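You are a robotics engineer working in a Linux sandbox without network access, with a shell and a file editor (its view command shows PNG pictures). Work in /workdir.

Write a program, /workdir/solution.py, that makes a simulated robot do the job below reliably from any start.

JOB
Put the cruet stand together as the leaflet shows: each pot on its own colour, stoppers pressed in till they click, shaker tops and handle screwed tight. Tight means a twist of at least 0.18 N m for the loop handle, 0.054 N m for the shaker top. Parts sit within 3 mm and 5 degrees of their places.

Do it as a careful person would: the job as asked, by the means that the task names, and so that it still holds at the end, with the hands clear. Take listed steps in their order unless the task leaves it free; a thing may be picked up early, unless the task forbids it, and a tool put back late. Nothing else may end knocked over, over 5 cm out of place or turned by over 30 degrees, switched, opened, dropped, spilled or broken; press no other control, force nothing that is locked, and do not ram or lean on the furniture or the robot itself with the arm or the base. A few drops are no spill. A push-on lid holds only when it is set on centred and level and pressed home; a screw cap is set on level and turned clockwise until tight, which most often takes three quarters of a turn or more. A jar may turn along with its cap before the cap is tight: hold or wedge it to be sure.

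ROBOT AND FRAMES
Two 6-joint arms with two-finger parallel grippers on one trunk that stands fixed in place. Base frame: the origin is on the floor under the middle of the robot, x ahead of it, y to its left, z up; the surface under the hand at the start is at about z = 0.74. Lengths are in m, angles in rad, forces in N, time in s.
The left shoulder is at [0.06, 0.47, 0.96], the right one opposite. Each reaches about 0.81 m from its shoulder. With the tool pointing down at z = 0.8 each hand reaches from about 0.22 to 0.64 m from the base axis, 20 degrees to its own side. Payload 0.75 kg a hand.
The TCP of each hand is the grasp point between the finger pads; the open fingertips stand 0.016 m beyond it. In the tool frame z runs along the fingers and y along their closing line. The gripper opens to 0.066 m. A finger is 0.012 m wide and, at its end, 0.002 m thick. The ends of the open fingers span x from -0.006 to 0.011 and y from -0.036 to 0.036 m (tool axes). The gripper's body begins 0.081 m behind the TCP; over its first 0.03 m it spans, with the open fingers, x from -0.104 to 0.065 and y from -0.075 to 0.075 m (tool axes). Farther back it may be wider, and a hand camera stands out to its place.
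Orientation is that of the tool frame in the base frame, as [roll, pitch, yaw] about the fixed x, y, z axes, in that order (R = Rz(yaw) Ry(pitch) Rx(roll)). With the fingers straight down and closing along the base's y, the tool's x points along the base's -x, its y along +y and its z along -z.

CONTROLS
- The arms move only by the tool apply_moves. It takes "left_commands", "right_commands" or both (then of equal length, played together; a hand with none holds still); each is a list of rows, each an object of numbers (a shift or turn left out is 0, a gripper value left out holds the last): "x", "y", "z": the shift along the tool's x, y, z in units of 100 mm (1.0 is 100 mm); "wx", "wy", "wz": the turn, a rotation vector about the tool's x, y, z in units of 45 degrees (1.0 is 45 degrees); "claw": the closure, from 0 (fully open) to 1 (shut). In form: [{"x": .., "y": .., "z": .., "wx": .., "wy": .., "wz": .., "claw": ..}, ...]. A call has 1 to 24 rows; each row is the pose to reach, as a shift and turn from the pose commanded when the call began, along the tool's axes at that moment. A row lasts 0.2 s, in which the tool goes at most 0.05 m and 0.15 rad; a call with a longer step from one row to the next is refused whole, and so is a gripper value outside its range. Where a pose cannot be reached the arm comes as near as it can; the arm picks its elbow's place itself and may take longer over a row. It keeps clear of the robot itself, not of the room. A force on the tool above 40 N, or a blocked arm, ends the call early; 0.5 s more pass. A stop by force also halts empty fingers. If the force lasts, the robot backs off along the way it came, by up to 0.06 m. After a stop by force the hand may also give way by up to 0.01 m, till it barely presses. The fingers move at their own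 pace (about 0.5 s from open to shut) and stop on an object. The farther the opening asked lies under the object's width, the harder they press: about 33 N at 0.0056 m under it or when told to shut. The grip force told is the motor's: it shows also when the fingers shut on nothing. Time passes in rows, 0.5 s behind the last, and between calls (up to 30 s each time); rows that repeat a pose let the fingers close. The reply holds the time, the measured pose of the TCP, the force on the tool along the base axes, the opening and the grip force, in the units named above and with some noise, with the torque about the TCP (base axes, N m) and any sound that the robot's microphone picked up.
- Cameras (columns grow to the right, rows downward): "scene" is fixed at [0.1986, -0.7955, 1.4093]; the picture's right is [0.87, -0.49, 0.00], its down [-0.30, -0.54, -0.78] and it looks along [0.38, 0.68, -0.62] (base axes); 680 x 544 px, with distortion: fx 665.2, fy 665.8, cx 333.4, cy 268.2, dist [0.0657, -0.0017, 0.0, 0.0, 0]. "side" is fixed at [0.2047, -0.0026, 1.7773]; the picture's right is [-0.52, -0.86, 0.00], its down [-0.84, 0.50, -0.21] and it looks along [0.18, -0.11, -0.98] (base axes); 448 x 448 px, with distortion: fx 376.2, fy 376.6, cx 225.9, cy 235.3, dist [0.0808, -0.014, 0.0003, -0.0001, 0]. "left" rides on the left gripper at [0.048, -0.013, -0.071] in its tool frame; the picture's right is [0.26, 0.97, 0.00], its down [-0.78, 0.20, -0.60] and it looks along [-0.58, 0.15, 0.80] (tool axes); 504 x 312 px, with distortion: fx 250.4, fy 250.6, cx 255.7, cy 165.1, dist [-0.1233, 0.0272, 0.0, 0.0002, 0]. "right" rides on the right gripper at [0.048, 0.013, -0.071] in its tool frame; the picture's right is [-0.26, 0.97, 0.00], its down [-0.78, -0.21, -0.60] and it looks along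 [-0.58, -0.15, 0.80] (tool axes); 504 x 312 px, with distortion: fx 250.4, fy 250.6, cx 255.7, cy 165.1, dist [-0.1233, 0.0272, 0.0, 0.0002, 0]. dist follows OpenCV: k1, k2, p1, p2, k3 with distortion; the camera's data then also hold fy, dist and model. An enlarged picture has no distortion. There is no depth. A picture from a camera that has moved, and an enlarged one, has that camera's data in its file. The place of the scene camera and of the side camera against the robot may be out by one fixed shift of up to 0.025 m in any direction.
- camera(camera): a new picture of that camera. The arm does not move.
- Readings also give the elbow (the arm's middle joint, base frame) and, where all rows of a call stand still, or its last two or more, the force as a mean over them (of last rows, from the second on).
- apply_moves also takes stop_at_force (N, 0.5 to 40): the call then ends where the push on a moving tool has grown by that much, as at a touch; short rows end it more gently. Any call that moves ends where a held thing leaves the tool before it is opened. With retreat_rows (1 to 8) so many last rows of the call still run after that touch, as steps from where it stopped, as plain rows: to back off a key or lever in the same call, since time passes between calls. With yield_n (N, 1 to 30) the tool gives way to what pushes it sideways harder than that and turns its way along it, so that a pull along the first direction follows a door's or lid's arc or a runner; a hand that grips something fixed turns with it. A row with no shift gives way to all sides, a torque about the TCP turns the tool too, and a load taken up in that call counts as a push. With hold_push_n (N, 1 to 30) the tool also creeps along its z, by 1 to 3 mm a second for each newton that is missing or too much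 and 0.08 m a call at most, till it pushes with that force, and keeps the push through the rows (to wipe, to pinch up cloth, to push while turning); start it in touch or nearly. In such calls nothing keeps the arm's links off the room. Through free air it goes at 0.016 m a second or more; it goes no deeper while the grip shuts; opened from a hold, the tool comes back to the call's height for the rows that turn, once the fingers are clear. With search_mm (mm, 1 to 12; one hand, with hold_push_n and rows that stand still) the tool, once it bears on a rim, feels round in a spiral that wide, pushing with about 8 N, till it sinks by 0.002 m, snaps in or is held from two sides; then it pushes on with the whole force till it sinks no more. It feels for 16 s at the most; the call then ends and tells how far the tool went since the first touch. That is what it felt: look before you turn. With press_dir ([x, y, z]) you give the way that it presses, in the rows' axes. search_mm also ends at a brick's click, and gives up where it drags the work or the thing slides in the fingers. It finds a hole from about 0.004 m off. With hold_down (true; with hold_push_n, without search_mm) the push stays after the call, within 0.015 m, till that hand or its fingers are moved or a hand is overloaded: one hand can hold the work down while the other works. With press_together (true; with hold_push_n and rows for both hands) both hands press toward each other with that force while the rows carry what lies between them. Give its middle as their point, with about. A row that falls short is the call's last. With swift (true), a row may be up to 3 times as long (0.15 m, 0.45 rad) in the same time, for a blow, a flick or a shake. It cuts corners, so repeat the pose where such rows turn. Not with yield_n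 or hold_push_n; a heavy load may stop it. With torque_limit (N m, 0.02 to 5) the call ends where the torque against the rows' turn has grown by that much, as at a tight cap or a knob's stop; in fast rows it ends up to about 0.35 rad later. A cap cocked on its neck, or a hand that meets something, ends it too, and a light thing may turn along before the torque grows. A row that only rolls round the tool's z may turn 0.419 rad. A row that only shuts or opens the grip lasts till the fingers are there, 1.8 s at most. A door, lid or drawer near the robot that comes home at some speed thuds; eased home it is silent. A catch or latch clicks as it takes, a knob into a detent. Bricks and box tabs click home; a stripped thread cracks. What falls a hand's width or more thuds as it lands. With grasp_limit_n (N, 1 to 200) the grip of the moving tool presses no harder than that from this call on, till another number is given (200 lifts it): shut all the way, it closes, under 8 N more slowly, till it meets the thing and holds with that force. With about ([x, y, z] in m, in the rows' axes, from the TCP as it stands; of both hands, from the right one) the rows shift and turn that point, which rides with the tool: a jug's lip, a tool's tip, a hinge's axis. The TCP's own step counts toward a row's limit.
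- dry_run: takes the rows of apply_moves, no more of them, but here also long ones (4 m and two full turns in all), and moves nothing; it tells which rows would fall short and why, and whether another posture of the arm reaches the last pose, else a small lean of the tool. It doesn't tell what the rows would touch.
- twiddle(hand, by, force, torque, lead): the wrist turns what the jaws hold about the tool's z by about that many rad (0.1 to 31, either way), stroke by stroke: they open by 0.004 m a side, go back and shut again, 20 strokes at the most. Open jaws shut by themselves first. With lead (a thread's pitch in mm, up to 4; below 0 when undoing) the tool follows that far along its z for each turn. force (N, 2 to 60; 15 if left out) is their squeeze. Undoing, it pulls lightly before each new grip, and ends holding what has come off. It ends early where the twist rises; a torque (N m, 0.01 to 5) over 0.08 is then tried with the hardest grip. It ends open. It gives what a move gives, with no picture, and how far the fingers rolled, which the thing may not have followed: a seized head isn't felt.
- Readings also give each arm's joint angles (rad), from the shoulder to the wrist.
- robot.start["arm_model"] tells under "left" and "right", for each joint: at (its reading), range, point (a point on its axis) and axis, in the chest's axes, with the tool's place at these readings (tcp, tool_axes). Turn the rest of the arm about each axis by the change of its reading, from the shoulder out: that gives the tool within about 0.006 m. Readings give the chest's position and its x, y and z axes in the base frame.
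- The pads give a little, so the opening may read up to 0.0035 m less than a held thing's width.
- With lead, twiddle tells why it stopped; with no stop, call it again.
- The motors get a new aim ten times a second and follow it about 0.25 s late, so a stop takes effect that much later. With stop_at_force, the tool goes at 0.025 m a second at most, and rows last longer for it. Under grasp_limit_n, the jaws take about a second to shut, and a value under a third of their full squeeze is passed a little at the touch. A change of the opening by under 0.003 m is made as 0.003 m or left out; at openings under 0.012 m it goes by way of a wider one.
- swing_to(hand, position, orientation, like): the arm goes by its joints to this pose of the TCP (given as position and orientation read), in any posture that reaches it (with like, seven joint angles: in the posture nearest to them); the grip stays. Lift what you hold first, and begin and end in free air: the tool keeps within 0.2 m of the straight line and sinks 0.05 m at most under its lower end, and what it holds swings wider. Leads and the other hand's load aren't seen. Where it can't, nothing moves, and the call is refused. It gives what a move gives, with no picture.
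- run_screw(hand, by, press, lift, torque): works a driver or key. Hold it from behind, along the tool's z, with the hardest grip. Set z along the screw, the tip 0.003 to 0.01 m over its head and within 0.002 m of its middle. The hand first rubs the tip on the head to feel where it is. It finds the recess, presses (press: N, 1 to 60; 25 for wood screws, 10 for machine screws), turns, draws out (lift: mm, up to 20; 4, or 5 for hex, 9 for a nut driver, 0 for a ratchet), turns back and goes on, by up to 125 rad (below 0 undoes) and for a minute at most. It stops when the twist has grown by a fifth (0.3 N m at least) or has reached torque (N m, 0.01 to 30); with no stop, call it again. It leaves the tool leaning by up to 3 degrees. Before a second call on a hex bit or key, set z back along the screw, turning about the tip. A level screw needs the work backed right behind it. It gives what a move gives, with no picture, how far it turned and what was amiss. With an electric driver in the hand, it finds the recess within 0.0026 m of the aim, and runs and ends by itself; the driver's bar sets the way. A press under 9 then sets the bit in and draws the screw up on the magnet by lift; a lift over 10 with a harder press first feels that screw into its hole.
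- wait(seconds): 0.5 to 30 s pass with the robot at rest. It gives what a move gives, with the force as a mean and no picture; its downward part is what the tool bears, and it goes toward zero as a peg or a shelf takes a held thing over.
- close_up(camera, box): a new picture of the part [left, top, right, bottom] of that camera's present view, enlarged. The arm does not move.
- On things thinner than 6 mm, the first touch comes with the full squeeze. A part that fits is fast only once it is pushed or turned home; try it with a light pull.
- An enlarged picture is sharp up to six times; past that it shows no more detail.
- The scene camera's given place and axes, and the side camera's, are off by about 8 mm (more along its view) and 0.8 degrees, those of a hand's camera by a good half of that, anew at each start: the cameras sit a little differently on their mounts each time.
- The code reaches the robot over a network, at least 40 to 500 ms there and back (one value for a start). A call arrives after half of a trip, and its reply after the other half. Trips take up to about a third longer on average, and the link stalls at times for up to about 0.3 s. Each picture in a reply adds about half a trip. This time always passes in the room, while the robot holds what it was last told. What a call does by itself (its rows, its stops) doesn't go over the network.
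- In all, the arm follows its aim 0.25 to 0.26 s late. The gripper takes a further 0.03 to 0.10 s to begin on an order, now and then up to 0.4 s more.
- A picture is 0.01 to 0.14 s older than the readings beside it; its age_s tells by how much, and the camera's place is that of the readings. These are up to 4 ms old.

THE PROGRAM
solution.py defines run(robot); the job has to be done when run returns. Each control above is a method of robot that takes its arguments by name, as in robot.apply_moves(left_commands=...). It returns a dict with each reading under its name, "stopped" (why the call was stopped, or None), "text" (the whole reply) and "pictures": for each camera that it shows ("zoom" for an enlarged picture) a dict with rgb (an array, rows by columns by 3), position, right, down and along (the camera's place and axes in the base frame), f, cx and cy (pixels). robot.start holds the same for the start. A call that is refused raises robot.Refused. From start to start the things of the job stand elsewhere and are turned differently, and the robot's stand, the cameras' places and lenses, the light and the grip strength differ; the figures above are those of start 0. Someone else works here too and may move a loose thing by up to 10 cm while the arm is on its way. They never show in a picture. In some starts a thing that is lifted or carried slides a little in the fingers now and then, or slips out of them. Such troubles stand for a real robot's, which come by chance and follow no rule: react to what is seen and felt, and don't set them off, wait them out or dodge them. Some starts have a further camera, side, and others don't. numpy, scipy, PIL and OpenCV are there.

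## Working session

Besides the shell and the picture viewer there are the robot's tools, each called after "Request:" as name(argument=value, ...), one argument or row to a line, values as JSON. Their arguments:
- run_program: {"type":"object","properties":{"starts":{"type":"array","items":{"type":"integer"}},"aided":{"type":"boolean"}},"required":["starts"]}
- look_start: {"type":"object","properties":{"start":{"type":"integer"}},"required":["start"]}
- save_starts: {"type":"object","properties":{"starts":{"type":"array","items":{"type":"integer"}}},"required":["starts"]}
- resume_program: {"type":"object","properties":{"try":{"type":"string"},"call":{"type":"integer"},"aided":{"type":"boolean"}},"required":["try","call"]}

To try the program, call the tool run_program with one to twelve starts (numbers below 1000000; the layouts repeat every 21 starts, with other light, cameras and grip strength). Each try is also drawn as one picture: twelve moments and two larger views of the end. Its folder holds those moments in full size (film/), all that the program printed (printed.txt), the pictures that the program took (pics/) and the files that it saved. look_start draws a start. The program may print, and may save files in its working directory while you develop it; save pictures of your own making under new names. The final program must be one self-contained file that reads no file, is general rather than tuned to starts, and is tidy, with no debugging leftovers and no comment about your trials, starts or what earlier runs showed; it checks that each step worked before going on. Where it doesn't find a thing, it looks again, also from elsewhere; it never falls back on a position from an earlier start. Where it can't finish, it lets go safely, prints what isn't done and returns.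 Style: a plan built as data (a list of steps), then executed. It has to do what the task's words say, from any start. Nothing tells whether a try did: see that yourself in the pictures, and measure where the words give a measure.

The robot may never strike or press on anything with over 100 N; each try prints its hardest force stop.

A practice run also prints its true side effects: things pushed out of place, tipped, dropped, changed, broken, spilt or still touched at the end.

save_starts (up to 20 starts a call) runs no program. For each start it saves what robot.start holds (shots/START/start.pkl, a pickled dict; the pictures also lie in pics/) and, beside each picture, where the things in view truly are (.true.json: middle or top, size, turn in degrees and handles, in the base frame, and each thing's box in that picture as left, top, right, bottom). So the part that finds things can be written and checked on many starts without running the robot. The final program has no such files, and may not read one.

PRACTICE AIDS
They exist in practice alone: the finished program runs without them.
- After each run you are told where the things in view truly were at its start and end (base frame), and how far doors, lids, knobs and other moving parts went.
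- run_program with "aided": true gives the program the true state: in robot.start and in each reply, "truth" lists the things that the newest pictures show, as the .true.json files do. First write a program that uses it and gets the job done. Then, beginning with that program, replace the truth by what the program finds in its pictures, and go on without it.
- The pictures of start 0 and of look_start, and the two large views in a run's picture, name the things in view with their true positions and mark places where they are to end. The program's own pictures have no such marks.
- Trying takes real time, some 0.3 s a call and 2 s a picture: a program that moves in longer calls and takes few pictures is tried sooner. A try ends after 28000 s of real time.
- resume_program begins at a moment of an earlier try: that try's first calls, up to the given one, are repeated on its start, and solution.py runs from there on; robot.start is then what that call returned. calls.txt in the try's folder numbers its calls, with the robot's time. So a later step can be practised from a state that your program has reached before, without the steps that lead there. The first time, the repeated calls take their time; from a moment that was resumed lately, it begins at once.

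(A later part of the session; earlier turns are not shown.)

```bash
cd /workdir && cat src/f_bench.py src/f_scout.py
```

```text
from e_plan import *

KIT = (('base', 'base', 'metal'), ('collar', 'collar', 'metal'), ('gallery', 'gallery', 'metal'),
       ('oil cruet', 'cruet', 'green'), ('vinegar cruet', 'cruet', 'brown'), ('sauce cruet', 'cruet', 'red'),
       ('oil stopper', 'stopper', 'green'), ('vinegar stopper', 'stopper', 'brown'),
       ('sauce stopper', 'stopper', 'red'), ('salt shaker', 'shaker', 'white'), ('pepper shaker', 'shaker', 'black'),
       ('first top', 'top', 'metal'), ('second top', 'top', 'metal'), ('crock', 'crock', 'yellow'),
       ('liner', 'liner', 'blue'), ('lid', 'lid', 'yellow'), ('handle', 'handle', 'metal'), ('rest', 'rest', 'wood'))
PARKED = (0.25, -15, 1.08, 0, 0)
OPEN = 0.066


def station(arm, distance, azimuth, height, tilt, roll):
    """Joint angles for a tool pose given around the shoulder, in degrees and mirrored for the left arm."""
    mirror = 1 if arm.side == 'right' else -1
    azimuth = mirror * azimuth * DEG
    point = SHOULDER[arm.side] * (1, 1, 0) + (distance * np.cos(azimuth), distance * np.sin(azimuth), height)
    return arm.solve(tool_pose(point, azimuth, tilt * DEG, mirror * roll * DEG))


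def hull_of(points):
    """The sides of an outline round the points: outward normals, and how far out each side lies."""
    normals = spin(EZ, np.arange(24) * np.pi / 12)[:, :2, 0]
    return normals, (points @ normals.T).max(0)


def outside(hull, points):
    return (points[..., :2] @ hull[0].T - hull[1]).max(-1)


class Bench:
    """The arms, what is known of the things on the table, and the ways to look at them."""

    def __init__(self, robot):
        self.robot = robot
        self.arms = [Arm(robot, side) for side in SHOULDER]
        self.things = {name: Thing(name, kind, colour) for name, kind, colour in KIT}
        self.base = self.things['base']
        self.dice, self.failures = np.random.default_rng(0), 0
        self.forget()

    def forget(self):
        self.rig, self.field, self.court, self.back = Rig(self.arms), None, None, 0.8
        for thing in self.things.values():
            thing.pose = None
        for arm in self.arms:
            arm.errors = np.zeros(15)

    def missing(self):
        return [thing for thing in self.things.values() if thing.pose is None]

    def standing(self, *skip):
        held = [arm.load for arm in self.arms]
        return [t for t in self.things.values() if t.pose is not None and t not in skip and t not in held]

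    def solids(self, *skip):
        return np.vstack([TRUNK] + [solids_of(t.shape, t.pose) for t in self.standing(*skip)])

    def space(self, *skip):
        return Space(self.solids(*skip), self.ground)

    def fence(self):
        """Take the patch that the kit is spread over as the only part of the table that is known to be clear."""
        points = np.vstack([thing.skin[:, :2] for thing in self.standing()])
        self.field = hull_of(np.array([thing.middle[:2] for thing in self.standing()]))
        self.court, self.back = hull_of(np.vstack([points, points * (0, 1)])), points[:, 0].max()

    def table(self, radius):
        """Places on the table where a disc of this radius lies within the patch."""
        places = block(np.arange(250, 750, 12), np.arange(-700, 700, 12), (1000 * TABLE,))
        return places[outside(self.field, places) < -radius]

    def ground(self, points):
        beyond = 0.13 if self.court is None else outside(self.court, points)
        unknown = max([0] + [2 * thing.shape.middle[2] + 0.005 for thing in self.missing() if thing.kind != 'handle'])
        return TABLE + np.maximum(np.clip(1.2 * (beyond - 0.03), unknown, 0.15),
                                  np.clip(2.5 * (points[..., 0] - self.back - 0.03), 0, 0.35))

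    def others(self, arm, *skip):
        shown = [(t.shape, t.pose) for t in self.standing(*skip)]
        return shown + ([(arm.load.shape, arm.tool @ arm.hold)] if arm and arm.load and arm.load not in skip else [])

    def go(self, arm, goal, **options):
        load = carry(arm.hold, arm.load.shape.skin) if arm.load else np.zeros((0, 3))
        stopped = arm.follow(route(arm, goal, self.space(), load), **options)
        if stopped:
            raise Trouble('the %s arm was stopped on its way: %s' % (arm.side, stopped))

    def park(self, arm):
        goal = station(arm, *PARKED)
        if np.abs(goal - arm.q).max() > 0.15:
            self.go(arm, goal)

    def make_way(self, arm):
        for other in self.arms:
            if other is not arm:
                self.park(other)

    def note(self, view, thing, T, shape):  # dev
        self.robot.note('fit', name=thing.name, pose=T, errors=view.arm.errors.copy(), q=view.reading, gap=view.gap, side=view.arm.side, others=[(t.kind, t.pose) for t in self.standing(thing)], shiny=shape.shiny, pic=view.number, told=view.arm.told_mount)  # dev

    def wide(self, arm):
        arm.call('wait', seconds=0.5)
        return View(self.robot.camera(camera=arm.side)['pictures'][arm.side], arm)

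    def zoom(self, arm, box):
        return View(self.robot.close_up(camera=arm.side, box=[int(edge) for edge in box])['pictures']['zoom'], arm)

    def photo(self, arm, points, border=0.0):
        """An enlarged picture that takes in these points."""
        arm.call('wait', seconds=0.5)
        lens = View(arm.first_picture, arm, arm.reading)
        uv, pad = lens.project(points), border / lens.pixel(points.mean(0)) + 3
        low, high = np.clip(uv.min(0) - pad, 0, lens.size), np.clip(uv.max(0) + pad, 0, lens.size)
        half = np.maximum((high - low) / 2, 24)
        middle = np.clip((low + high) / 2, half, lens.size - half)
        return self.zoom(arm, np.round(np.r_[middle - half, middle + half]))

    def viewpoints(self, arm, point, distance, count=1500):
        """Joint angles from which the camera has the point in free sight, and what each costs."""
        draw = self.dice.uniform
        tools = tool_pose(np.zeros((count, 3)), heading(point - arm.shoulder) + draw(-1.3, 1.3, count),
                          draw(0, 1, count) ** 2, draw(-np.pi, np.pi, count))
        sight = arm.mount[:3, :3] @ unit((0, -0.26, 1))
        aim = arm.mount[:3, 3] + sight * draw(0.9, 1.15, (count, 1)) * distance
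        tools[:, :3, 3] = point - np.einsum('nij,nj->ni', tools[:, :3, :3], aim)
        tools = tools[(tools[:, :3, :3] @ sight)[:, 2] < -0.55]
        cost = burden(arm, raised(tools, -0.02), arm.gap + 0.02, self.space(), 0.02)
        return arm.solve(tools[np.isfinite(cost)]), cost[np.isfinite(cost)]
from f_bench import *

STATIONS = ((0.25, 15, 1.08, 0, 0), (0.45, 60, 1.05, 0, 55), (0.58, 52, 1.0, 30, 140), (0.6, 15, 1.0, 30, 140),
            (0.42, 35, 1.02, 30, 140))
LYING = ('stopper', 'handle')
# Large things are looked for first, so that their parts are not taken for small ones.
WAVES = (('rest', 'gallery', 'cruet'), ('shaker', 'crock', 'liner', 'lid', 'collar', 'top', 'handle'), ('stopper',))
# Lift in mm, slope and roll in degrees, of a thing that lies partly on the rest.
PROPPED = {'stopper': [(5, slope, 0) for slope in (-40, -20, 20, 40)] + [(10, 0, 0)],
           'handle': [(lift, slope, roll) for lift, slope in ((4, -5), (4, 5), (9, 0)) for roll in (-20, 0, 20)]}


def lies(T):
    return 0.3 < lean(T) < 2.8


def level(T, shape):
    """The pose nearest to T in which the shape rests on the bare table."""
    rest = min(shape.rests(), key=lambda rest: abs(lean(rest) - lean(T)))
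    flat = pose((*carry(T, shape.middle[None])[0, :2], TABLE), EZ * heading(T[:3, 2 if lies(T) else 0])) @ rest
    roll = heading((np.linalg.inv(flat) @ T)[:3, 0])
    return flat @ spin(EZ, roll if shape.round else np.pi * round(roll / np.pi))


def attitudes(kind, fallen):
    """The poses over the origin in which a kind is usually found, or all that it can come to rest in."""
    shape, poses = SHAPES[kind], []
    for rest in shape.rests():
        if fallen or (lies(rest) if kind in LYING else lean(rest) < 0.3):
            span = 2 * np.pi if lies(rest) or kind == 'rest' else np.pi / 3 if kind in ('base', 'gallery') else 0
            count = int(span * shape.radius / (5.5 * MM)) + 1
            poses += list(spin(EZ, np.arange(count) * span / count) @ rest)
    return poses


def seen_as(thing, T):
    return thing.shape.polished() if thing.kind == 'top' or thing.kind == 'handle' and lies(T) else thing.shape


def guises(thing):
    return [thing.shape] + [thing.shape.polished()] * (thing.kind in ('top', 'handle'))


def standout(views, shape, poses, colour):
    """How much more of this colour the shape has at each pose than the table round it."""
    halo = carry(poses, shape.middle[None]) + spin(EZ, AZIMUTHS[::4])[:, :3, 0] * (shape.radius + 0.008)
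    around_it = 0 if colour in ('metal', 'white') else tinted(views, halo, colour).mean(-1)
    return tinted(views, carry(poses, shape.core), colour).mean(-1) - 0.6 * around_it


class Scout(Bench):
    """Finding the things, and the arms' own errors."""

    def survey(self):
        """Look over the whole table with both hand cameras, and find every thing."""
        views = []
        self.forget()
        for arm in self.arms:
            arm.jaws(OPEN)
            arm.lift(max(0, 1.02 - arm.tool[2, 3]), 0.04)
            arm.follow(station(arm, *PARKED))
        for arm in self.arms:
            for place in STATIONS:
                arm.follow(station(arm, *place))
                views += [self.wide(arm), self.zoom(arm, (0, 0, 252, 156)), self.zoom(arm, (252, 0, 504, 156))]
            arm.follow(station(arm, *PARKED))
        views += self.calibrate(self.spot_base(views[::3]))
        self.identify([view.refresh() for view in views])
        self.adjust(views)
        self.fence()
        self.search([thing.middle for thing in self.standing()], views)
        self.fence()

    def spot_base(self, views):
        """The base's rough pose, from whichever single picture shows it best."""
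        shape, found = self.base.shape, []
        wells = np.array([np.add(around(k), (0, 0, 14)) for k in range(6)]) * MM
        for view in views:
            for score, T in zip(*Atlas([view], 3 * MM).peaks(shape, attitudes('base', False)[::2], 3)):
                match = np.array([tinted([view], carry(T, wells), colour) for colour in WELLS])
                found += [(score * np.roll(match, -k, 1).diagonal().mean(), T @ spin(EZ, k * np.pi / 3)) for k in range(6)]
        log('base', *sorted((round(float(s), 2) for s, _ in found), reverse=True)[:8])
        score, T = max(found, key=lambda entry: entry[0])
        if score < 0.08:
            raise Trouble('the base is not to be seen')
        return T

    def calibrate(self, T):
        """Find both arms' errors from pictures of the base, taken in very different postures."""
        self.base.pose, self.back = T, T[0, 3] + 0.1
        shape, spot, views = self.base.shape, Spot(T, (0.05, 0.05, 0.3 * MM, 0.002, 0.002, 0.2)), []
        for arm in self.arms:
            qs, _ = self.viewpoints(arm, T[:3, 3] + 0.017 * EZ, 0.3, 4000)
            tools = arm.place(qs)
            qs = qs[(tools[:, 2, 3] > 0.9) & (tools[:, 0, 3] < T[0, 3] - 0.03) & (np.abs(qs[:, 3]) < 1.4)]
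            if len(qs) < 6:
                raise Trouble('the %s hand cannot get a view of the base' % arm.side)
            chosen = [qs[:, 5].argmax()]
            while len(chosen) < 6:
                chosen.append(np.linalg.norm((qs[:, None] - qs[chosen]) * (3, 1, 1, 1.5, 1.5, 1), axis=2).min(1).argmax())
            for count, q in enumerate(sorted(qs[chosen], key=lambda q: q[5])):
                self.go(arm, q)
                reach = 0.032 / (1 + count) ** 0.7
                start = spot.pose if count else self.spot_base([self.wide(arm)])
                views.append(self.photo(arm, carry(start, shape.skin), reach))
                doubt = leeway(start, start, reach / MM / 2, reach / MM / 10)
                turns = AZIMUTHS[:5] * 0.4 - 8 * DEG if count < 2 else np.zeros(1)
                start = slide(views[-1], shape, start @ spin(EZ, turns), doubt, 0.04)[0][1]
                fit = Fit(views[-1], shape, Fit(views[-1], shape, start, doubt, reach=5 * MM).pose, doubt, prior=start)
                self.rig.add(spot, fit)
                self.rig.solve()
            self.park(arm)
        for _ in range(2):
            self.rig.sights = []
            fits = [Fit(view.refresh(), shape, spot.pose, leeway(T, T, 4, 0.7), reach=2 * MM) for view in views]
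            for fit in fits:
                self.rig.add(spot, fit)
            self.rig.solve()
        log('calibrate', np.array([fit.support for fit in fits]), self.rig.misfit, spot.pose[:3, 3], *[a.errors / np.r_[[DEG] * 6, [MM] * 6, [DEG] * 3] for a in self.arms])
        if sum(fit.support < 0.3 or misfit > 40 for fit, misfit in zip(fits, self.rig.misfit)) > 1:
            raise Trouble('the pictures of the base do not agree')
        self.base.pose = spot.pose
        return views

    def adjust(self, views):
        """Sharpen the arms' errors with all the standing things, and then the things' poses."""
        self.rig.sights, spots = [], {}
        for thing in self.standing():
            if not lies(thing.pose):
                T, shape = level(thing.pose, thing.shape), seen_as(thing, thing.pose)
                spots[thing] = Spot(T, (0.05, 0.05, 0.3 * MM, 0.002, 0.002, 0.1))
                others, doubt = self.others(None, thing), leeway(T, T, (3, 3, 2), 0.5)
                for view in views:
                    if view.focal[0] > 300 and view.clear(view.project(thing.middle), 15):
                        for _, start in slide(view, shape, [T], doubt, 4 * MM, others):
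                            fit = Fit(view, shape, start, doubt, others, reach=2 * MM)
                            if fit.share > 0.6 and fit.support > 0.4:
                                self.rig.add(spots[thing], fit)
        self.rig.solve(3)
        views = [view.refresh() for view in views]
        for thing in self.standing():
            thing.pose = spots[thing].pose if thing in spots else self.examine(views, thing, level(thing.pose, thing.shape))[0]

    def search(self, clues, views=(), fallen=False):
        """Look from ever new places, nearest the clues first, till every thing is known beyond doubt."""
        views, sought = list(views), [thing for thing in self.things.values() if thing.pose is None or thing.doubtful]
        places = block(np.arange(230, 800, 25), np.arange(-700, 701, 25), (1000 * TABLE + 15,))
        likely = np.exp(-np.linalg.norm((places[:, None] - clues)[..., :2], axis=2).min(1) / 0.07)
        checked = np.full((1, 3), np.inf)
        for turn in range(7):
            doubtful = [thing for thing in sought if thing.pose is not None and thing.doubtful]
            fresh = [thing for thing in doubtful if np.linalg.norm(checked - thing.middle, axis=1).min() > 0.02]
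            log('search', turn, 'missing', [t.name for t in self.missing()], 'doubtful', [(t.name, round(t.sup, 2), t in fresh) for t in doubtful])
            if not (fresh or self.missing() or doubtful and turn < 2):
                break
            for thing in fresh:
                checked = np.vstack([checked, thing.middle])
                views += self.close_views(thing)
            for _ in range(2 if self.missing() or not fresh else 0):
                wanted = likely * np.exp(-sum(np.minimum(view.merit(places), 1) for view in views))
                near = np.linalg.norm(places - places[wanted.argmax()], axis=1) < 0.09
                arm = self.vantage(places[near], wanted[near], views[-1:])
                views += [self.photo(arm, places[near], 0.02), self.wide(arm)]
            for thing in sought:
                thing.pose = None if thing.doubtful else thing.pose
            self.identify(views, fallen)
        if self.missing():
            raise Trouble('the %s is nowhere to be seen' % self.missing()[0].name)

    def vantage(self, places, wanted, earlier):
        """Bring a camera to where it sees most of the wanted places, away from the earlier views; returns its arm."""
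        others, options = self.others(None), []
        for arm in self.arms:
            qs, costs = self.viewpoints(arm, places.mean(0), 0.2 + 0.7 * np.ptp(places, axis=0).max() ** 1.2)
            for q, cost in zip(qs[:20], costs):
                lens = View(arm.first_picture, arm, q - arm.offset)
                seen = lens.merit(places) * lens.unhidden(places + 0.012 * unit(lens.eye - places), others)
                fresh = min([1] + [np.linalg.norm(view.eye - lens.eye) / 0.15 for view in earlier])
                options.append((np.sum(wanted * seen) * fresh / (4 + cost + 0.3 * np.abs(q - arm.q).max()), arm, q))
        if not options:
            raise Trouble('there is no place to look from')
        _, arm, q = max(options, key=lambda option: option[0])
        self.make_way(arm)
        self.go(arm, q)
        return arm

    def close_views(self, thing, border=0.02):
        """Enlarged pictures of a thing from two sides."""
        views, core = [], carry(thing.pose, thing.shape.core)
        for _ in range(2):
            views.append(self.photo(self.vantage(core, 1, views), core, border))
        return views

    def inspect(self, thing, lifts=(0,)):
        """The pose and support of a thing that is about where it is thought to be, or higher by one of the lifts."""
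        views, others, T = self.close_views(thing), self.others(None, thing), thing.pose
        doubt = leeway(T, pose(thing.middle), 2.5, (2, 2, 5))
        found = [triangulate(views, shape, raised(T, lift), doubt, others) for shape in guises(thing) for lift in lifts]
        log('inspect', thing.name, [('%.2f' % s, (F - T)[:3, 3] * 1e3, '%.1f' % (lean(F) / DEG)) for F, s in found])
        [self.note(view, thing, *max(zip([F for F, _ in found], np.repeat(guises(thing), len(lifts)), [s for _, s in found]), key=lambda e: e[2])[:2]) for view in views]  # dev
        return max(found, key=lambda entry: entry[1])

    def find_base(self):
        """Find the base anew, and with it all that is fitted on it."""
        base, views = self.base, []
        for _ in range(2):
            arm = self.vantage(base.skin, 1, views)
            views += [self.photo(arm, base.skin, 0.02), self.wide(arm)]
        self.shift_stand(self.spot_base(views[1::2]))
        T = base.pose
        T, support = triangulate(views, base.shape, T, leeway(T, T, (5, 5, 0.3), (0.1, 0.1, 4)),
                                 self.others(None, base), (6 * MM, 3 * MM, 2 * MM))
        log('find_base', support, T[:3, 3], heading(T[:3, 0]) / DEG)
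        if support < 0.3:
            raise Lost(base)
        self.shift_stand(level(T, base.shape))

    def shift_stand(self, T):
        shift = T @ np.linalg.inv(self.base.pose)
        for thing in self.standing():
            if thing.fitted or thing is self.base:
                thing.pose = shift @ thing.pose

    def identify(self, views, fallen=False):
        """Give a pose to each missing thing that the pictures show."""
        atlas = Atlas(views)
        for wave in WAVES:
            found = []
            for kind in wave:
                things = [thing for thing in self.missing() if thing.kind == kind]
                if things:
                    found += self.candidates(views, things, *atlas.peaks(SHAPES[kind], attitudes(kind, fallen), 300))
            for merit, thing, T in sorted(found, key=lambda entry: -entry[0]):
                if merit > 0.27 and self.vacant(carry(T, np.vstack([thing.shape.skin, thing.shape.core]))):
                    if thing.pose is None:
                        thing.pose, thing.doubtful = T, merit < 0.43
                        thing.sup = merit; log('  found', thing.name, '%.2f' % merit, thing.middle * 1e3, '%.0f' % (lean(T) / DEG))  # dev

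    def candidates(self, views, things, scores, poses):
        """Merit, thing and pose for the likeliest places of these things, which are all of one kind."""
        shape, picks, found = things[0].shape, set(), []
        footprints = carry(poses, shape.core)[:, :, None] * (1, 1, 0)
        free = self.vacant(footprints, *[self.things['rest']] * (things[0].kind in LYING)).mean(1) > 0.7
        for thing in things:
            ranks = scores * free * standout(views, shape, poses, thing.colour)
            picks |= {k for k in np.argsort(-ranks)[:4 + len(things)] if ranks[k] > 0.5 * ranks.max()}
        for k in picks:
            T, support = self.examine(views, things[0], poses[k])
            found += [(support * tinted(views, carry(T, shape.core), thing.colour).mean() ** 0.5, thing, T) for thing in things]
        return found

    def vacant(self, points, *skip):
        """Whether each set of points lies neither in nor under a known thing."""
        lifted = np.maximum(points, (-9, -9, TABLE + 3.6 * MM))
        return room(lifted, 0, self.solids(*skip)) > -2.5 * MM

    def examine(self, views, thing, T):
        """Fit a thing that seems to be at T in the pictures that show it best; returns its pose and support."""
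        shape, others, rest = seen_as(thing, T), self.others(None, thing), self.things['rest']
        skin = carry(T, shape.skin)
        merits = [np.mean(view.merit(skin) * view.unhidden(skin, others)) for view in views]
        chosen = []
        for k in np.argsort(merits)[::-1]:
            if merits[k] > 0.15 * max(merits) and all(np.linalg.norm(views[k].eye - v.eye) > 0.02 for v in chosen):
                chosen.append(views[k])
        middle = pose(carry(T, shape.middle[None])[0])
        starts = T @ spin(EZ, AZIMUTHS[::6]) if thing.kind == 'gallery' else [T]
        shifts, turns = (3, 3, 0.7), (1, 1, 2 if thing.kind in ('gallery', 'rest') else 0.1)
        if lies(T) and chosen:
            ways, turns = [(0, 0, 0)], (2, 2, 8)
            if rest.pose is not None and room(skin[None], 0, solids_of(rest.shape, rest.pose)) < 6 * MM:
                ways, shifts, turns = ways + PROPPED.get(thing.kind, []), 3, 10
            yaws = AZIMUTHS[::2] if shape.radius < 0.04 else np.array([0])
            starts = [middle @ pose(lift * MM * EZ, yaw * EZ) @ np.linalg.inv(middle) @ T @ pose(shape.middle)
                      @ spin(EY, slope * DEG) @ spin(EZ, roll * DEG) @ pose(-shape.middle)
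                      for lift, slope, roll in ways for yaw in yaws]
            slid = slide(chosen[0], shape, starts, leeway(T, middle, (5, 5, 0.1), 0.1), 0.012, others)
            starts = [start for _, start in slid[:5]] or [T]
        found = []
        for start in starts:
            doubt = leeway(start, pose(carry(start, shape.middle[None])[0]), shifts, turns)
            found.append(triangulate(chosen[:3], shape, start, doubt, others))
        return max(found, key=lambda entry: entry[1])
```

```bash
cd /workdir && cat src/g_hands.py
```

```text
from f_scout import *

# Height at which each kind is gripped and its width there, in mm.
GRIP = {'base': (35, 8), 'collar': (20, 20), 'gallery': (16.5, 21), 'cruet': (100, 22), 'stopper': (25.5, 20),
        'shaker': (47.5, 36), 'top': (9.5, 36), 'crock': (47.5, 36), 'liner': (50, 36), 'lid': (20.5, 14),
        'handle': (80, 13)}
PROBES = np.array([(0, 0, 0)] + [around(i, 1) for i in (0, 3, 1, 4, 2, 5)])
FINGERTIPS = 0.016
SEEN = 0.27
Grasp = collections.namedtuple('Grasp', 'arm tool point width')


def grip_point(thing):
    return GRIP[thing.kind][0] * MM * EZ


class Grasps:
    """The tool poses in which a kind can be gripped, in its own frame, by way and by azimuth round its axis."""

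    def __init__(self, kind):
        tilts = np.arange(-170, 181, 10)
        ways = [(*GRIP[kind], tilt, 0, depth, True) for tilt in tilts for depth in (7, 3.5)]
        if kind == 'stopper':
            # One that lies close against something may still be got out by its plug, or end to end.
            ways += [(3.5, 12.7, tilt, 0, 6, False) for tilt in tilts if 55 < abs(tilt) < 125]
            ways += [(17.5, 35, 90, roll, 6, False) for roll in (90, -90)]
        heights, widths, tilts, rolls, depths, self.final = (np.array(column) for column in zip(*ways))
        self.points, self.widths = heights[:, None] * MM * EZ, widths * MM
        self.tools = (tool_pose(self.points[:, None], AZIMUTHS, tilts[:, None] * DEG, rolls[:, None] * DEG)
                      @ pose((-1.2 * MM, 0, -FINGERTIPS) + depths[:, None, None] * MM * EZ))
        self.usable = np.array([room(carry(tools, hand_skin(width + 2 * MM)[0]), 0, SHAPES[kind].solids, 2 * MM) > -0.5 * MM
                                for tools, width in zip(self.tools, self.widths)])
        # Grips that are shallow, slanted, or leave the camera looking along the table, are less exact.
        self.awkward = ((7 - depths) / 4 + (tilts / 70) ** 2 + np.clip((np.abs(tilts + 35) - 40) / 25, 0, 1.7) ** 2)[:, None]


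GRASPS = {kind: Grasps(kind) for kind in GRIP}


def graspable(tools):
    return (tools[..., 2, 2] < 0.05) & (np.abs(tools[..., 2, 1]) < 0.2)


def cheapest(cost):
    return np.unravel_index(cost.argmin(), cost.shape)


def apart(A, B, shape):
    """How far any part of the shape moves between two poses."""
    return np.linalg.norm(carry(A, shape.core) - carry(B, shape.core), axis=-1).max()


def settled(T, shape):
    """T, or the pose at rest on the table if that is as good as the same."""
    flat = level(T, shape)
    return flat if apart(flat, T, shape) < 2.5 * MM else T


def toward(T, other, distance):
    return pose(distance * unit((other - T)[:3, 3])) @ T


class Hands(Scout):
    """Picking things up and putting them down."""

    def whim(self, *shape):
        """Costs drawn by lot, so that a step that has failed is tried in another way."""
        return self.dice.uniform(0, 1.5 * self.failures, shape)

    def handling(self, thing, T, opening, rise=0.03):
        """What it costs each arm to have its fingers round the thing at T, by way and azimuth."""
        grasps = GRASPS[thing.kind]
        tools, space = T @ grasps.tools, self.space(thing)
        cost = np.full((2,) + grasps.usable.shape, np.inf)
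        for width in set(grasps.widths):
            usable = grasps.usable & graspable(tools) & (grasps.widths == width)[:, None]
            for k, arm in enumerate(self.arms):
                cost[k][usable] = burden(arm, tools[usable], width + opening, space, rise)
        return cost

    def choose(self, thing, cost):
        grasps, (side, way, azimuth) = GRASPS[thing.kind], cheapest(cost)
        if np.isinf(cost.min()):
            raise Trouble('no hand can take the %s and move it as it has to be moved' % thing.name)
        return Grasp(self.arms[side], grasps.tools[way, azimuth], grasps.points[way], grasps.widths[way])

    def stops(self, thing, near, keep_out=()):
        """For each way that the thing can rest, poses on free parts of the table, the nearest ones first."""
        rests = sorted(thing.shape.rests(), key=lambda rest: abs(lean(rest) - lean(thing.pose)))
        for rest in [rest for rest in rests if lies(rest) or thing.kind not in LYING]:
            x, y, _ = np.abs(carry(rest, thing.shape.points)).T
            radius = y.max() if lies(rest) else np.hypot(x, y).max()
            turns = np.arange(8) * np.pi / 4 if lies(rest) else np.array([heading(thing.pose[:3, 0])])
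            places, chosen = self.table(radius), []
            frames = pose(places[:, None], turns[:, None] * EZ)
            posts = carry(frames, block(np.linspace(-1e3, 1e3, 4) * (x.max() - radius), (0,), (5, 25)))
            free = room(posts, radius, np.vstack([self.solids(thing), *keep_out]), radius + 0.05)
            free[outside(self.field, posts).max(-1) > -radius] = 0
            cost = np.where(free.max(1) > 0.012, np.linalg.norm(places - near, axis=1) - 3 * free.max(1), np.inf)
            while len(chosen) < 8 and np.isfinite(cost).any():
                chosen.append(cost.argmin())
                cost[np.linalg.norm(places - places[chosen[-1]], axis=1) < 0.055] = np.inf
            yield frames[chosen][free[chosen] > 0.012] @ rest

    def plan(self, thing, goal, keep_out=()):
        """The first leg of the cheapest way to the goal: its grasp, and the stop on the table, if any.

        With no goal, the thing only has to get out of the way."""
        grasps = GRASPS[thing.kind]
        awkward = grasps.awkward + self.whim(2, len(grasps.awkward), 1)

        def leg(picks, puts, keyed=False):
            return picks + (puts if keyed else puts.min(2, keepdims=True)) + awkward

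        start = self.handling(thing, thing.pose, 0.008)
        if goal is None:
            end, best, near = np.zeros(start.shape), start + np.inf, thing.middle
        else:
            end, near = self.handling(thing, goal, 0.006, thing.entry + 0.02), (0.38, 0.3 * goal[1, 3], TABLE)
            end[:, ~grasps.final] = np.inf
            best = np.minimum(leg(start, end) + 1.5 * (thing.kind == 'gallery'), leg(start, end, True))
        log('plan', thing.name, 'direct %.1f' % best.min(), 'pick %.1f put %.1f' % (start.min(), end.min()))
        stop = None
        if best.min() > 6.5 and np.isfinite(start).any() and np.isfinite(end).any():
            for stops in self.stops(thing, near, keep_out):
                for T in stops:
                    there = self.handling(thing, T, 0.012)
                    cost = leg(start, there, thing.kind == 'handle') + 3.5 + min(leg(there, end).min(), 20 + 5 * lean(T))
                    if cost.min() < best.min():
                        best, stop = cost, T
                if best.min() < 15:
                    break
            log('  staged %.1f' % best.min(), stop is not None and stop[:3, 3])
        return self.choose(thing, best), stop

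    def match(self, view, thing, poses, doubt, reach):
        """The thing's best fit in a picture, within reach of one of these poses."""
        others, fits = self.others(view.arm, thing), []
        for shape in guises(thing):
            starts = [T for _, T in slide(view, shape, poses, doubt, reach, others)] or poses
            fits.append(Fit(view, shape, starts[0], doubt, others, reach=1.5 * MM))
            fits[-1].shape = shape  # dev
        return max(fits, key=lambda fit: fit.support)

    def measure(self, arm, thing, shifts, turns, reach):
        view = self.photo(arm, thing.skin, reach)
        fit = self.match(view, thing, [thing.pose], leeway(thing.pose, pose(thing.middle), shifts, turns), reach)
        self.note(view, thing, fit.pose, fit.shape)  # dev
        log('measure', thing.name, 'sup %.2f share %.2f' % (fit.support, fit.share), 'P' * fit.shape.shiny, (carry(fit.pose, thing.shape.middle[None])[0] - thing.middle) * 1e3, gap_between(thing.pose, fit.pose)[3:] / DEG)
        return fit

    def review(self, arm, point, *skip):
        """Make sure that the loose things in sight round this point are still where they were."""
        view = self.wide(arm)
        seen = []  # dev
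        for thing in self.standing(*skip):
            if not thing.fitted and np.linalg.norm(thing.middle - point) < 0.13 + thing.shape.radius:
                doubt = leeway(thing.pose, pose(thing.middle), (3, 3, 1), (1, 1, 3))
                if view.clear(view.project(thing.skin)).mean() > 0.6:
                    fit = self.match(view, thing, [thing.pose], doubt, 5 * MM)
                    seen.append('%s %.2f/%.1f' % (thing.name, fit.support, fit.share))  # dev
                    if fit.share > 0.6 and fit.support < 0.17:
                        self.note(view, thing, fit.pose, fit.shape); log('review', *seen)  # dev
                        raise Lost(thing)
        log('review', *seen)

    def backed_off(self, arm, tool, thing):
        """The tool drawn back along its fingers, or more steeply where something stands behind it."""
        ways = np.array([length * unit(steep * EZ - tool[:3, 2]) for steep, length in
                         ((0, 0.06), (0, 0.042), (0.5, 0.06), (0.5, 0.042), (0, 0.025), (2, 0.06), (9, 0.03))])
        tools = pose(ways[:, None] * np.array([0.4, 0.7, 1])[:, None]) @ tool
        skin, keep = hand_skin(arm.gap)
        free = room(carry(tools, skin), keep, self.solids(thing)).min(1) > -MM
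        return tools[np.append((free & (ease(arm.solve(tools[:, 2])) > -0.03))[:-1], True).argmax(), 2]

    def take(self, thing, grasp):
        """Look at the thing from close by and shut the fingers on it; returns whether that grasp was still open."""
        def opening():
            gaps = grasp.width + np.array([16, 12, 8]) * MM
            costs = np.array([burden(arm, (thing.pose @ grasp.tool)[None], gap, self.space(thing))[0] for gap in gaps])
            return gaps[(costs + (0, 0.5, 1.2)).argmin()] if np.isfinite(costs).any() else None

        arm, lying = grasp.arm, lies(thing.pose)
        self.make_way(arm)
        arm.jaws(opening() or grasp.width + 0.008)
        self.go(arm, arm.solve(self.backed_off(arm, thing.pose @ grasp.tool, thing)))
        fit = self.measure(arm, thing, (3, 3, 1 if lying else 0.7), (2, 2, 6) if lying else (0.3, 0.3, 2), 8 * MM)
        if fit.support < SEEN:
            raise Lost(thing)
        thing.pose = settled(fit.pose, thing.shape)
        self.review(arm, thing.middle, thing)
        gap, tool = opening(), thing.pose @ grasp.tool
        if gap is None:
            log('  grasp closed')
            return False
        if abs(gap - arm.gap) > 3 * MM:
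            arm.jaws(gap)
        near = toward(tool, self.backed_off(arm, tool, thing), 0.016)
        arm.line(near)
        arm.settle(near, 0.01 * EZ, 2 * MM, 2)
        arm.line(tool, step=0.01)
        miss = (tool - arm.tool)[:3, 3]
        if np.linalg.norm(miss) < 6 * MM:
            miss = arm.settle(tool, 0.01 * EZ, 1.2 * MM, 2)
            arm.jaws(0)
        hold = np.linalg.inv(arm.tool) @ thing.pose
        point = carry(hold, grasp.point[None])[0]
        log('take', thing.name, arm.side, 'miss', miss * 1e3, 'gap %.1f of %.0f' % (arm.gap * 1e3, gap * 1e3), 'at', point * 1e3, 'tilt %.0f' % (180 - lean(grasp.tool) / DEG), 'q', (arm.q / DEG).round(), arm.force)
        if not -4 * MM < arm.gap - grasp.width < 2 * MM or np.linalg.norm(miss) > 4 * MM:
            arm.jaws(gap)
            arm.line(self.backed_off(arm, arm.tool, thing))
            raise Lost(thing)
        # The pads centre the thing between them and lay its axis along their faces.
        arm.hold = pose(point * (1, 0, 1), np.cross(hold[:3, 2], hold[:3, 2] * (1, 0, 1))) @ pose(-point) @ hold
        arm.load, arm.grasp, arm.source = thing, grasp, thing.pose
        return True

    def in_hand(self, arm):
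        """See how the held thing sits between the fingers; it may have slid or swung."""
        thing = arm.load
        view = self.photo(arm, carry(arm.tool @ arm.hold, thing.shape.skin), 8 * MM)
        T, pinch = view.tool @ arm.hold, view.tool @ pose(carry(arm.hold, arm.grasp.point[None])[0])
        doubt = leeway(T, pinch, (1.2, 0.8, 1.2), (0.7, 2, 0.7)) + leeway(T, T, 0, (0, 0, 3))
        swings = pinch @ spin(EY, np.arange(-24, 25, 4) * DEG) @ np.linalg.inv(pinch) @ T
        fit = self.match(view, thing, [T], doubt + leeway(T, pose(), (0, 0, 1.5), 0), 3 * MM)
        slid = self.match(view, thing, swings, doubt + leeway(T, pose(), (0, 0, 5), 0), 0.01)
        log('in_hand', thing.name, *['sup %.2f share %.2f %s %s %s |' % (f.support, f.share, 'P' * f.shape.shiny, (f.pose - T)[:3, 3] * 1e3, gap_between(T, f.pose)[3:] / DEG) for f in (fit, slid)])
        if slid.support > fit.support + 0.08 and slid.share > 0.8 * fit.share:
            fit = slid
            log('  SLID')
        self.note(view, thing, fit.pose, fit.shape)  # dev
        if fit.support > SEEN:
            arm.hold = np.linalg.inv(view.tool) @ fit.pose
        thing.pose = view.tool @ arm.hold

    def turned(self, arm, seat, entry=0):
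        """The seat, turned about its own axis as suits the way the thing is held; None where no turn does."""
        thing = arm.load
        angles = AZIMUTHS[::18] if thing.kind == 'handle' and lies(seat) else AZIMUTHS
        seats = seat @ spin(EZ, angles)
        tools = seats @ np.linalg.inv(arm.hold)
        cost = burden(arm, tools, arm.grasp.width + 0.006, self.space(), entry + 0.02)
        cost += 30 * ~graspable(tools) + self.whim(len(angles))
        if thing.kind == 'gallery':
            cost += 1.5 * (angles > 0) + 0.3 * np.abs(wrap(angles))
        return seats[cost.argmin()] if np.isfinite(cost).any() else None

    def go_over(self, arm, tool):
        qs = arm.solve(raised(tool, np.array([0.05, 0.035, 0.02])))
        self.go(arm, qs[np.append(ease(qs[:-1]) > -0.05, True).argmax()])

    def hover(self, arm, seat, entry=0):
        """Bring the held thing over the seat and look at it; returns the turn with which it is to be set down."""
        for _ in range(3):
            hold, T = arm.hold, self.turned(arm, seat, entry)
            if T is None:
                raise Trouble('the %s cannot be set down the way it is held' % arm.load.name)
            self.go_over(arm, raised(T @ np.linalg.inv(hold), entry))
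            self.in_hand(arm)
            if apart(hold, arm.hold, arm.load.shape) < 5 * MM:
                break
        return np.linalg.inv(seat) @ T

    def set_down(self, arm, stop):
        thing = arm.load
        stop = stop @ self.hover(arm, stop)
        goal = stop @ np.linalg.inv(arm.hold)
        arm.line(raised(goal, 0.007))
        arm.line(raised(goal, -0.003), step=0.004)
        T = arm.tool @ arm.hold
        fit = self.let_go(arm, raised(T, (stop - T)[2, 3]))
        if fit.support < SEEN:
            raise Lost(thing)
        thing.pose = settled(fit.pose, thing.shape)

    def let_go(self, arm, T):
        """Open the fingers on the thing at T, draw back, and fit it where it has stayed."""
        thing, arm.load = arm.load, None
        thing.pose = T
        arm.relax()
        arm.jaws(arm.grasp.width + 0.008)
        back = self.backed_off(arm, arm.tool, thing)
        arm.line(toward(arm.tool, back, 0.012), step=0.006)
        arm.line(back)
        return self.measure(arm, thing, (3, 3, 1.5), (2, 2, 6), 6 * MM)

    def fetch(self, thing, goal, keep_out=()):
        """Get the thing into a hand that can bring it to goal, by way of the table if need be."""
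        for _ in range(6):
            grasp, stop = self.plan(thing, goal, keep_out)
            if self.take(thing, grasp):
                grasp.arm.lift(0.02, 0.01)
                if stop is not None:
                    self.set_down(grasp.arm, stop)
                if stop is None or goal is None:
                    return grasp.arm
        raise Trouble('the %s cannot be brought to its place' % thing.name)

    def put_away(self, arm):
        """Set the held thing back where it was taken from, or else on a free part of the table."""
        thing = arm.load
        thing.pose = arm.source
        back = [arm.source] if thing.middle[2] < TABLE + thing.shape.middle[2] + 0.01 else []
        for stops in [back, *self.stops(thing, arm.tool[:3, 3])]:
            for stop in stops:
                if self.turned(arm, stop) is not None:
                    return self.set_down(arm, stop)
        raise Trouble('there is no place to put the %s down' % thing.name)

    def sight(self, arm, guide):
        """Take a fresh look at what the held thing is to go into, if enough of it shows."""
        own = guide.kind not in ('base', 'gallery')
        fit = self.measure(arm, guide, (1.5, 1.5, 0.7), (1.2, 1.2, 1) if own else (0.3, 0.3, 2), 6 * MM)
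        if fit.share < 0.22:
            return
        if fit.support < SEEN:
            raise Lost(guide)
        T = plumb(fit.pose, grip_point(guide), guide.pose[2, 3])
        if not own:
            shift = (T - self.base.pose)[:3, 3] * (1, 1, 0)
            self.shift_stand(pose(shift if np.linalg.norm(shift) > 3 * MM else shift / 2) @ self.base.pose)
        guide.pose = T

    def insert(self, arm):
        """Lower the held thing into its place, feeling for the way in if it does not go at once."""
        thing = arm.load
        bite = min(thing.entry, 0.008)
        for spread in (2.2 * MM, 3.5 * MM):
            turn = self.hover(arm, thing.seat, thing.entry)
            self.sight(arm, thing.guide)
            for probe in spread * PROBES:
                aim, foot = pose(probe) @ thing.mouth @ turn @ np.linalg.inv(arm.hold), arm.hold[:3, 3]
                arm.line(raised(aim, 0.012))
                arm.settle(raised(aim, 0.01), foot, 1.5 * MM, 2)
                arm.lift((aim - arm.tool)[2, 3] + 0.004, 0.004)
                miss = arm.settle(raised(aim, 0.003), foot, 1 * MM)
                aim = raised(arm.tool, (aim - arm.tool)[2, 3])
                left = self.lower(arm, raised(aim, -bite), 0.4 * bite, (3,))
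                log('probe', probe * 1e3, 'miss', miss * 1e3, 'at', (arm.tool @ arm.hold - thing.mouth)[:3, 3] * 1e3, arm.force)
                if left < max(0.6 * bite, 2.4 * MM):
                    shift = (arm.tool @ arm.hold - thing.mouth)[:3, 3] * (-0.5, -0.5, 0)
                    left = self.lower(arm, pose(shift) @ raised(aim, -thing.entry), 2.5 * MM, (5, 8, 11, 14))
                    log('  down', (arm.tool @ arm.hold - thing.seat)[:3, 3] * 1e3, arm.force)
                    if left < 0.008:
                        return thing.seat @ turn, left
                arm.relax()
                arm.line(raised(aim, 0.006), step=0.008)
        raise Trouble('the %s does not go in' % thing.name)

    def lower(self, arm, goal, within, pushes):
        """Go down to goal, pushing harder while the tool stays above it; returns by how much it does."""
        while (arm.place(arm.sent + arm.offset) - goal)[2, 3] > 0.016:
            ahead = max((arm.tool - goal)[2, 3] - 0.015, 0.01)
            if arm.line(raised(goal, ahead), step=0.008, pressed=True) or (arm.tool - goal)[2, 3] > ahead + 0.008:
                return (arm.tool - goal)[2, 3]
        arm.line(raised(goal, -1.5 * MM), step=0.004, pressed=True)
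        for newtons in pushes:
            if (arm.tool - goal)[2, 3] > within:
                arm.press(goal, newtons)
                log('    push', newtons, (arm.tool - goal)[:3, 3] * 1e3, arm.force)
        return (arm.tool - goal)[2, 3]
```

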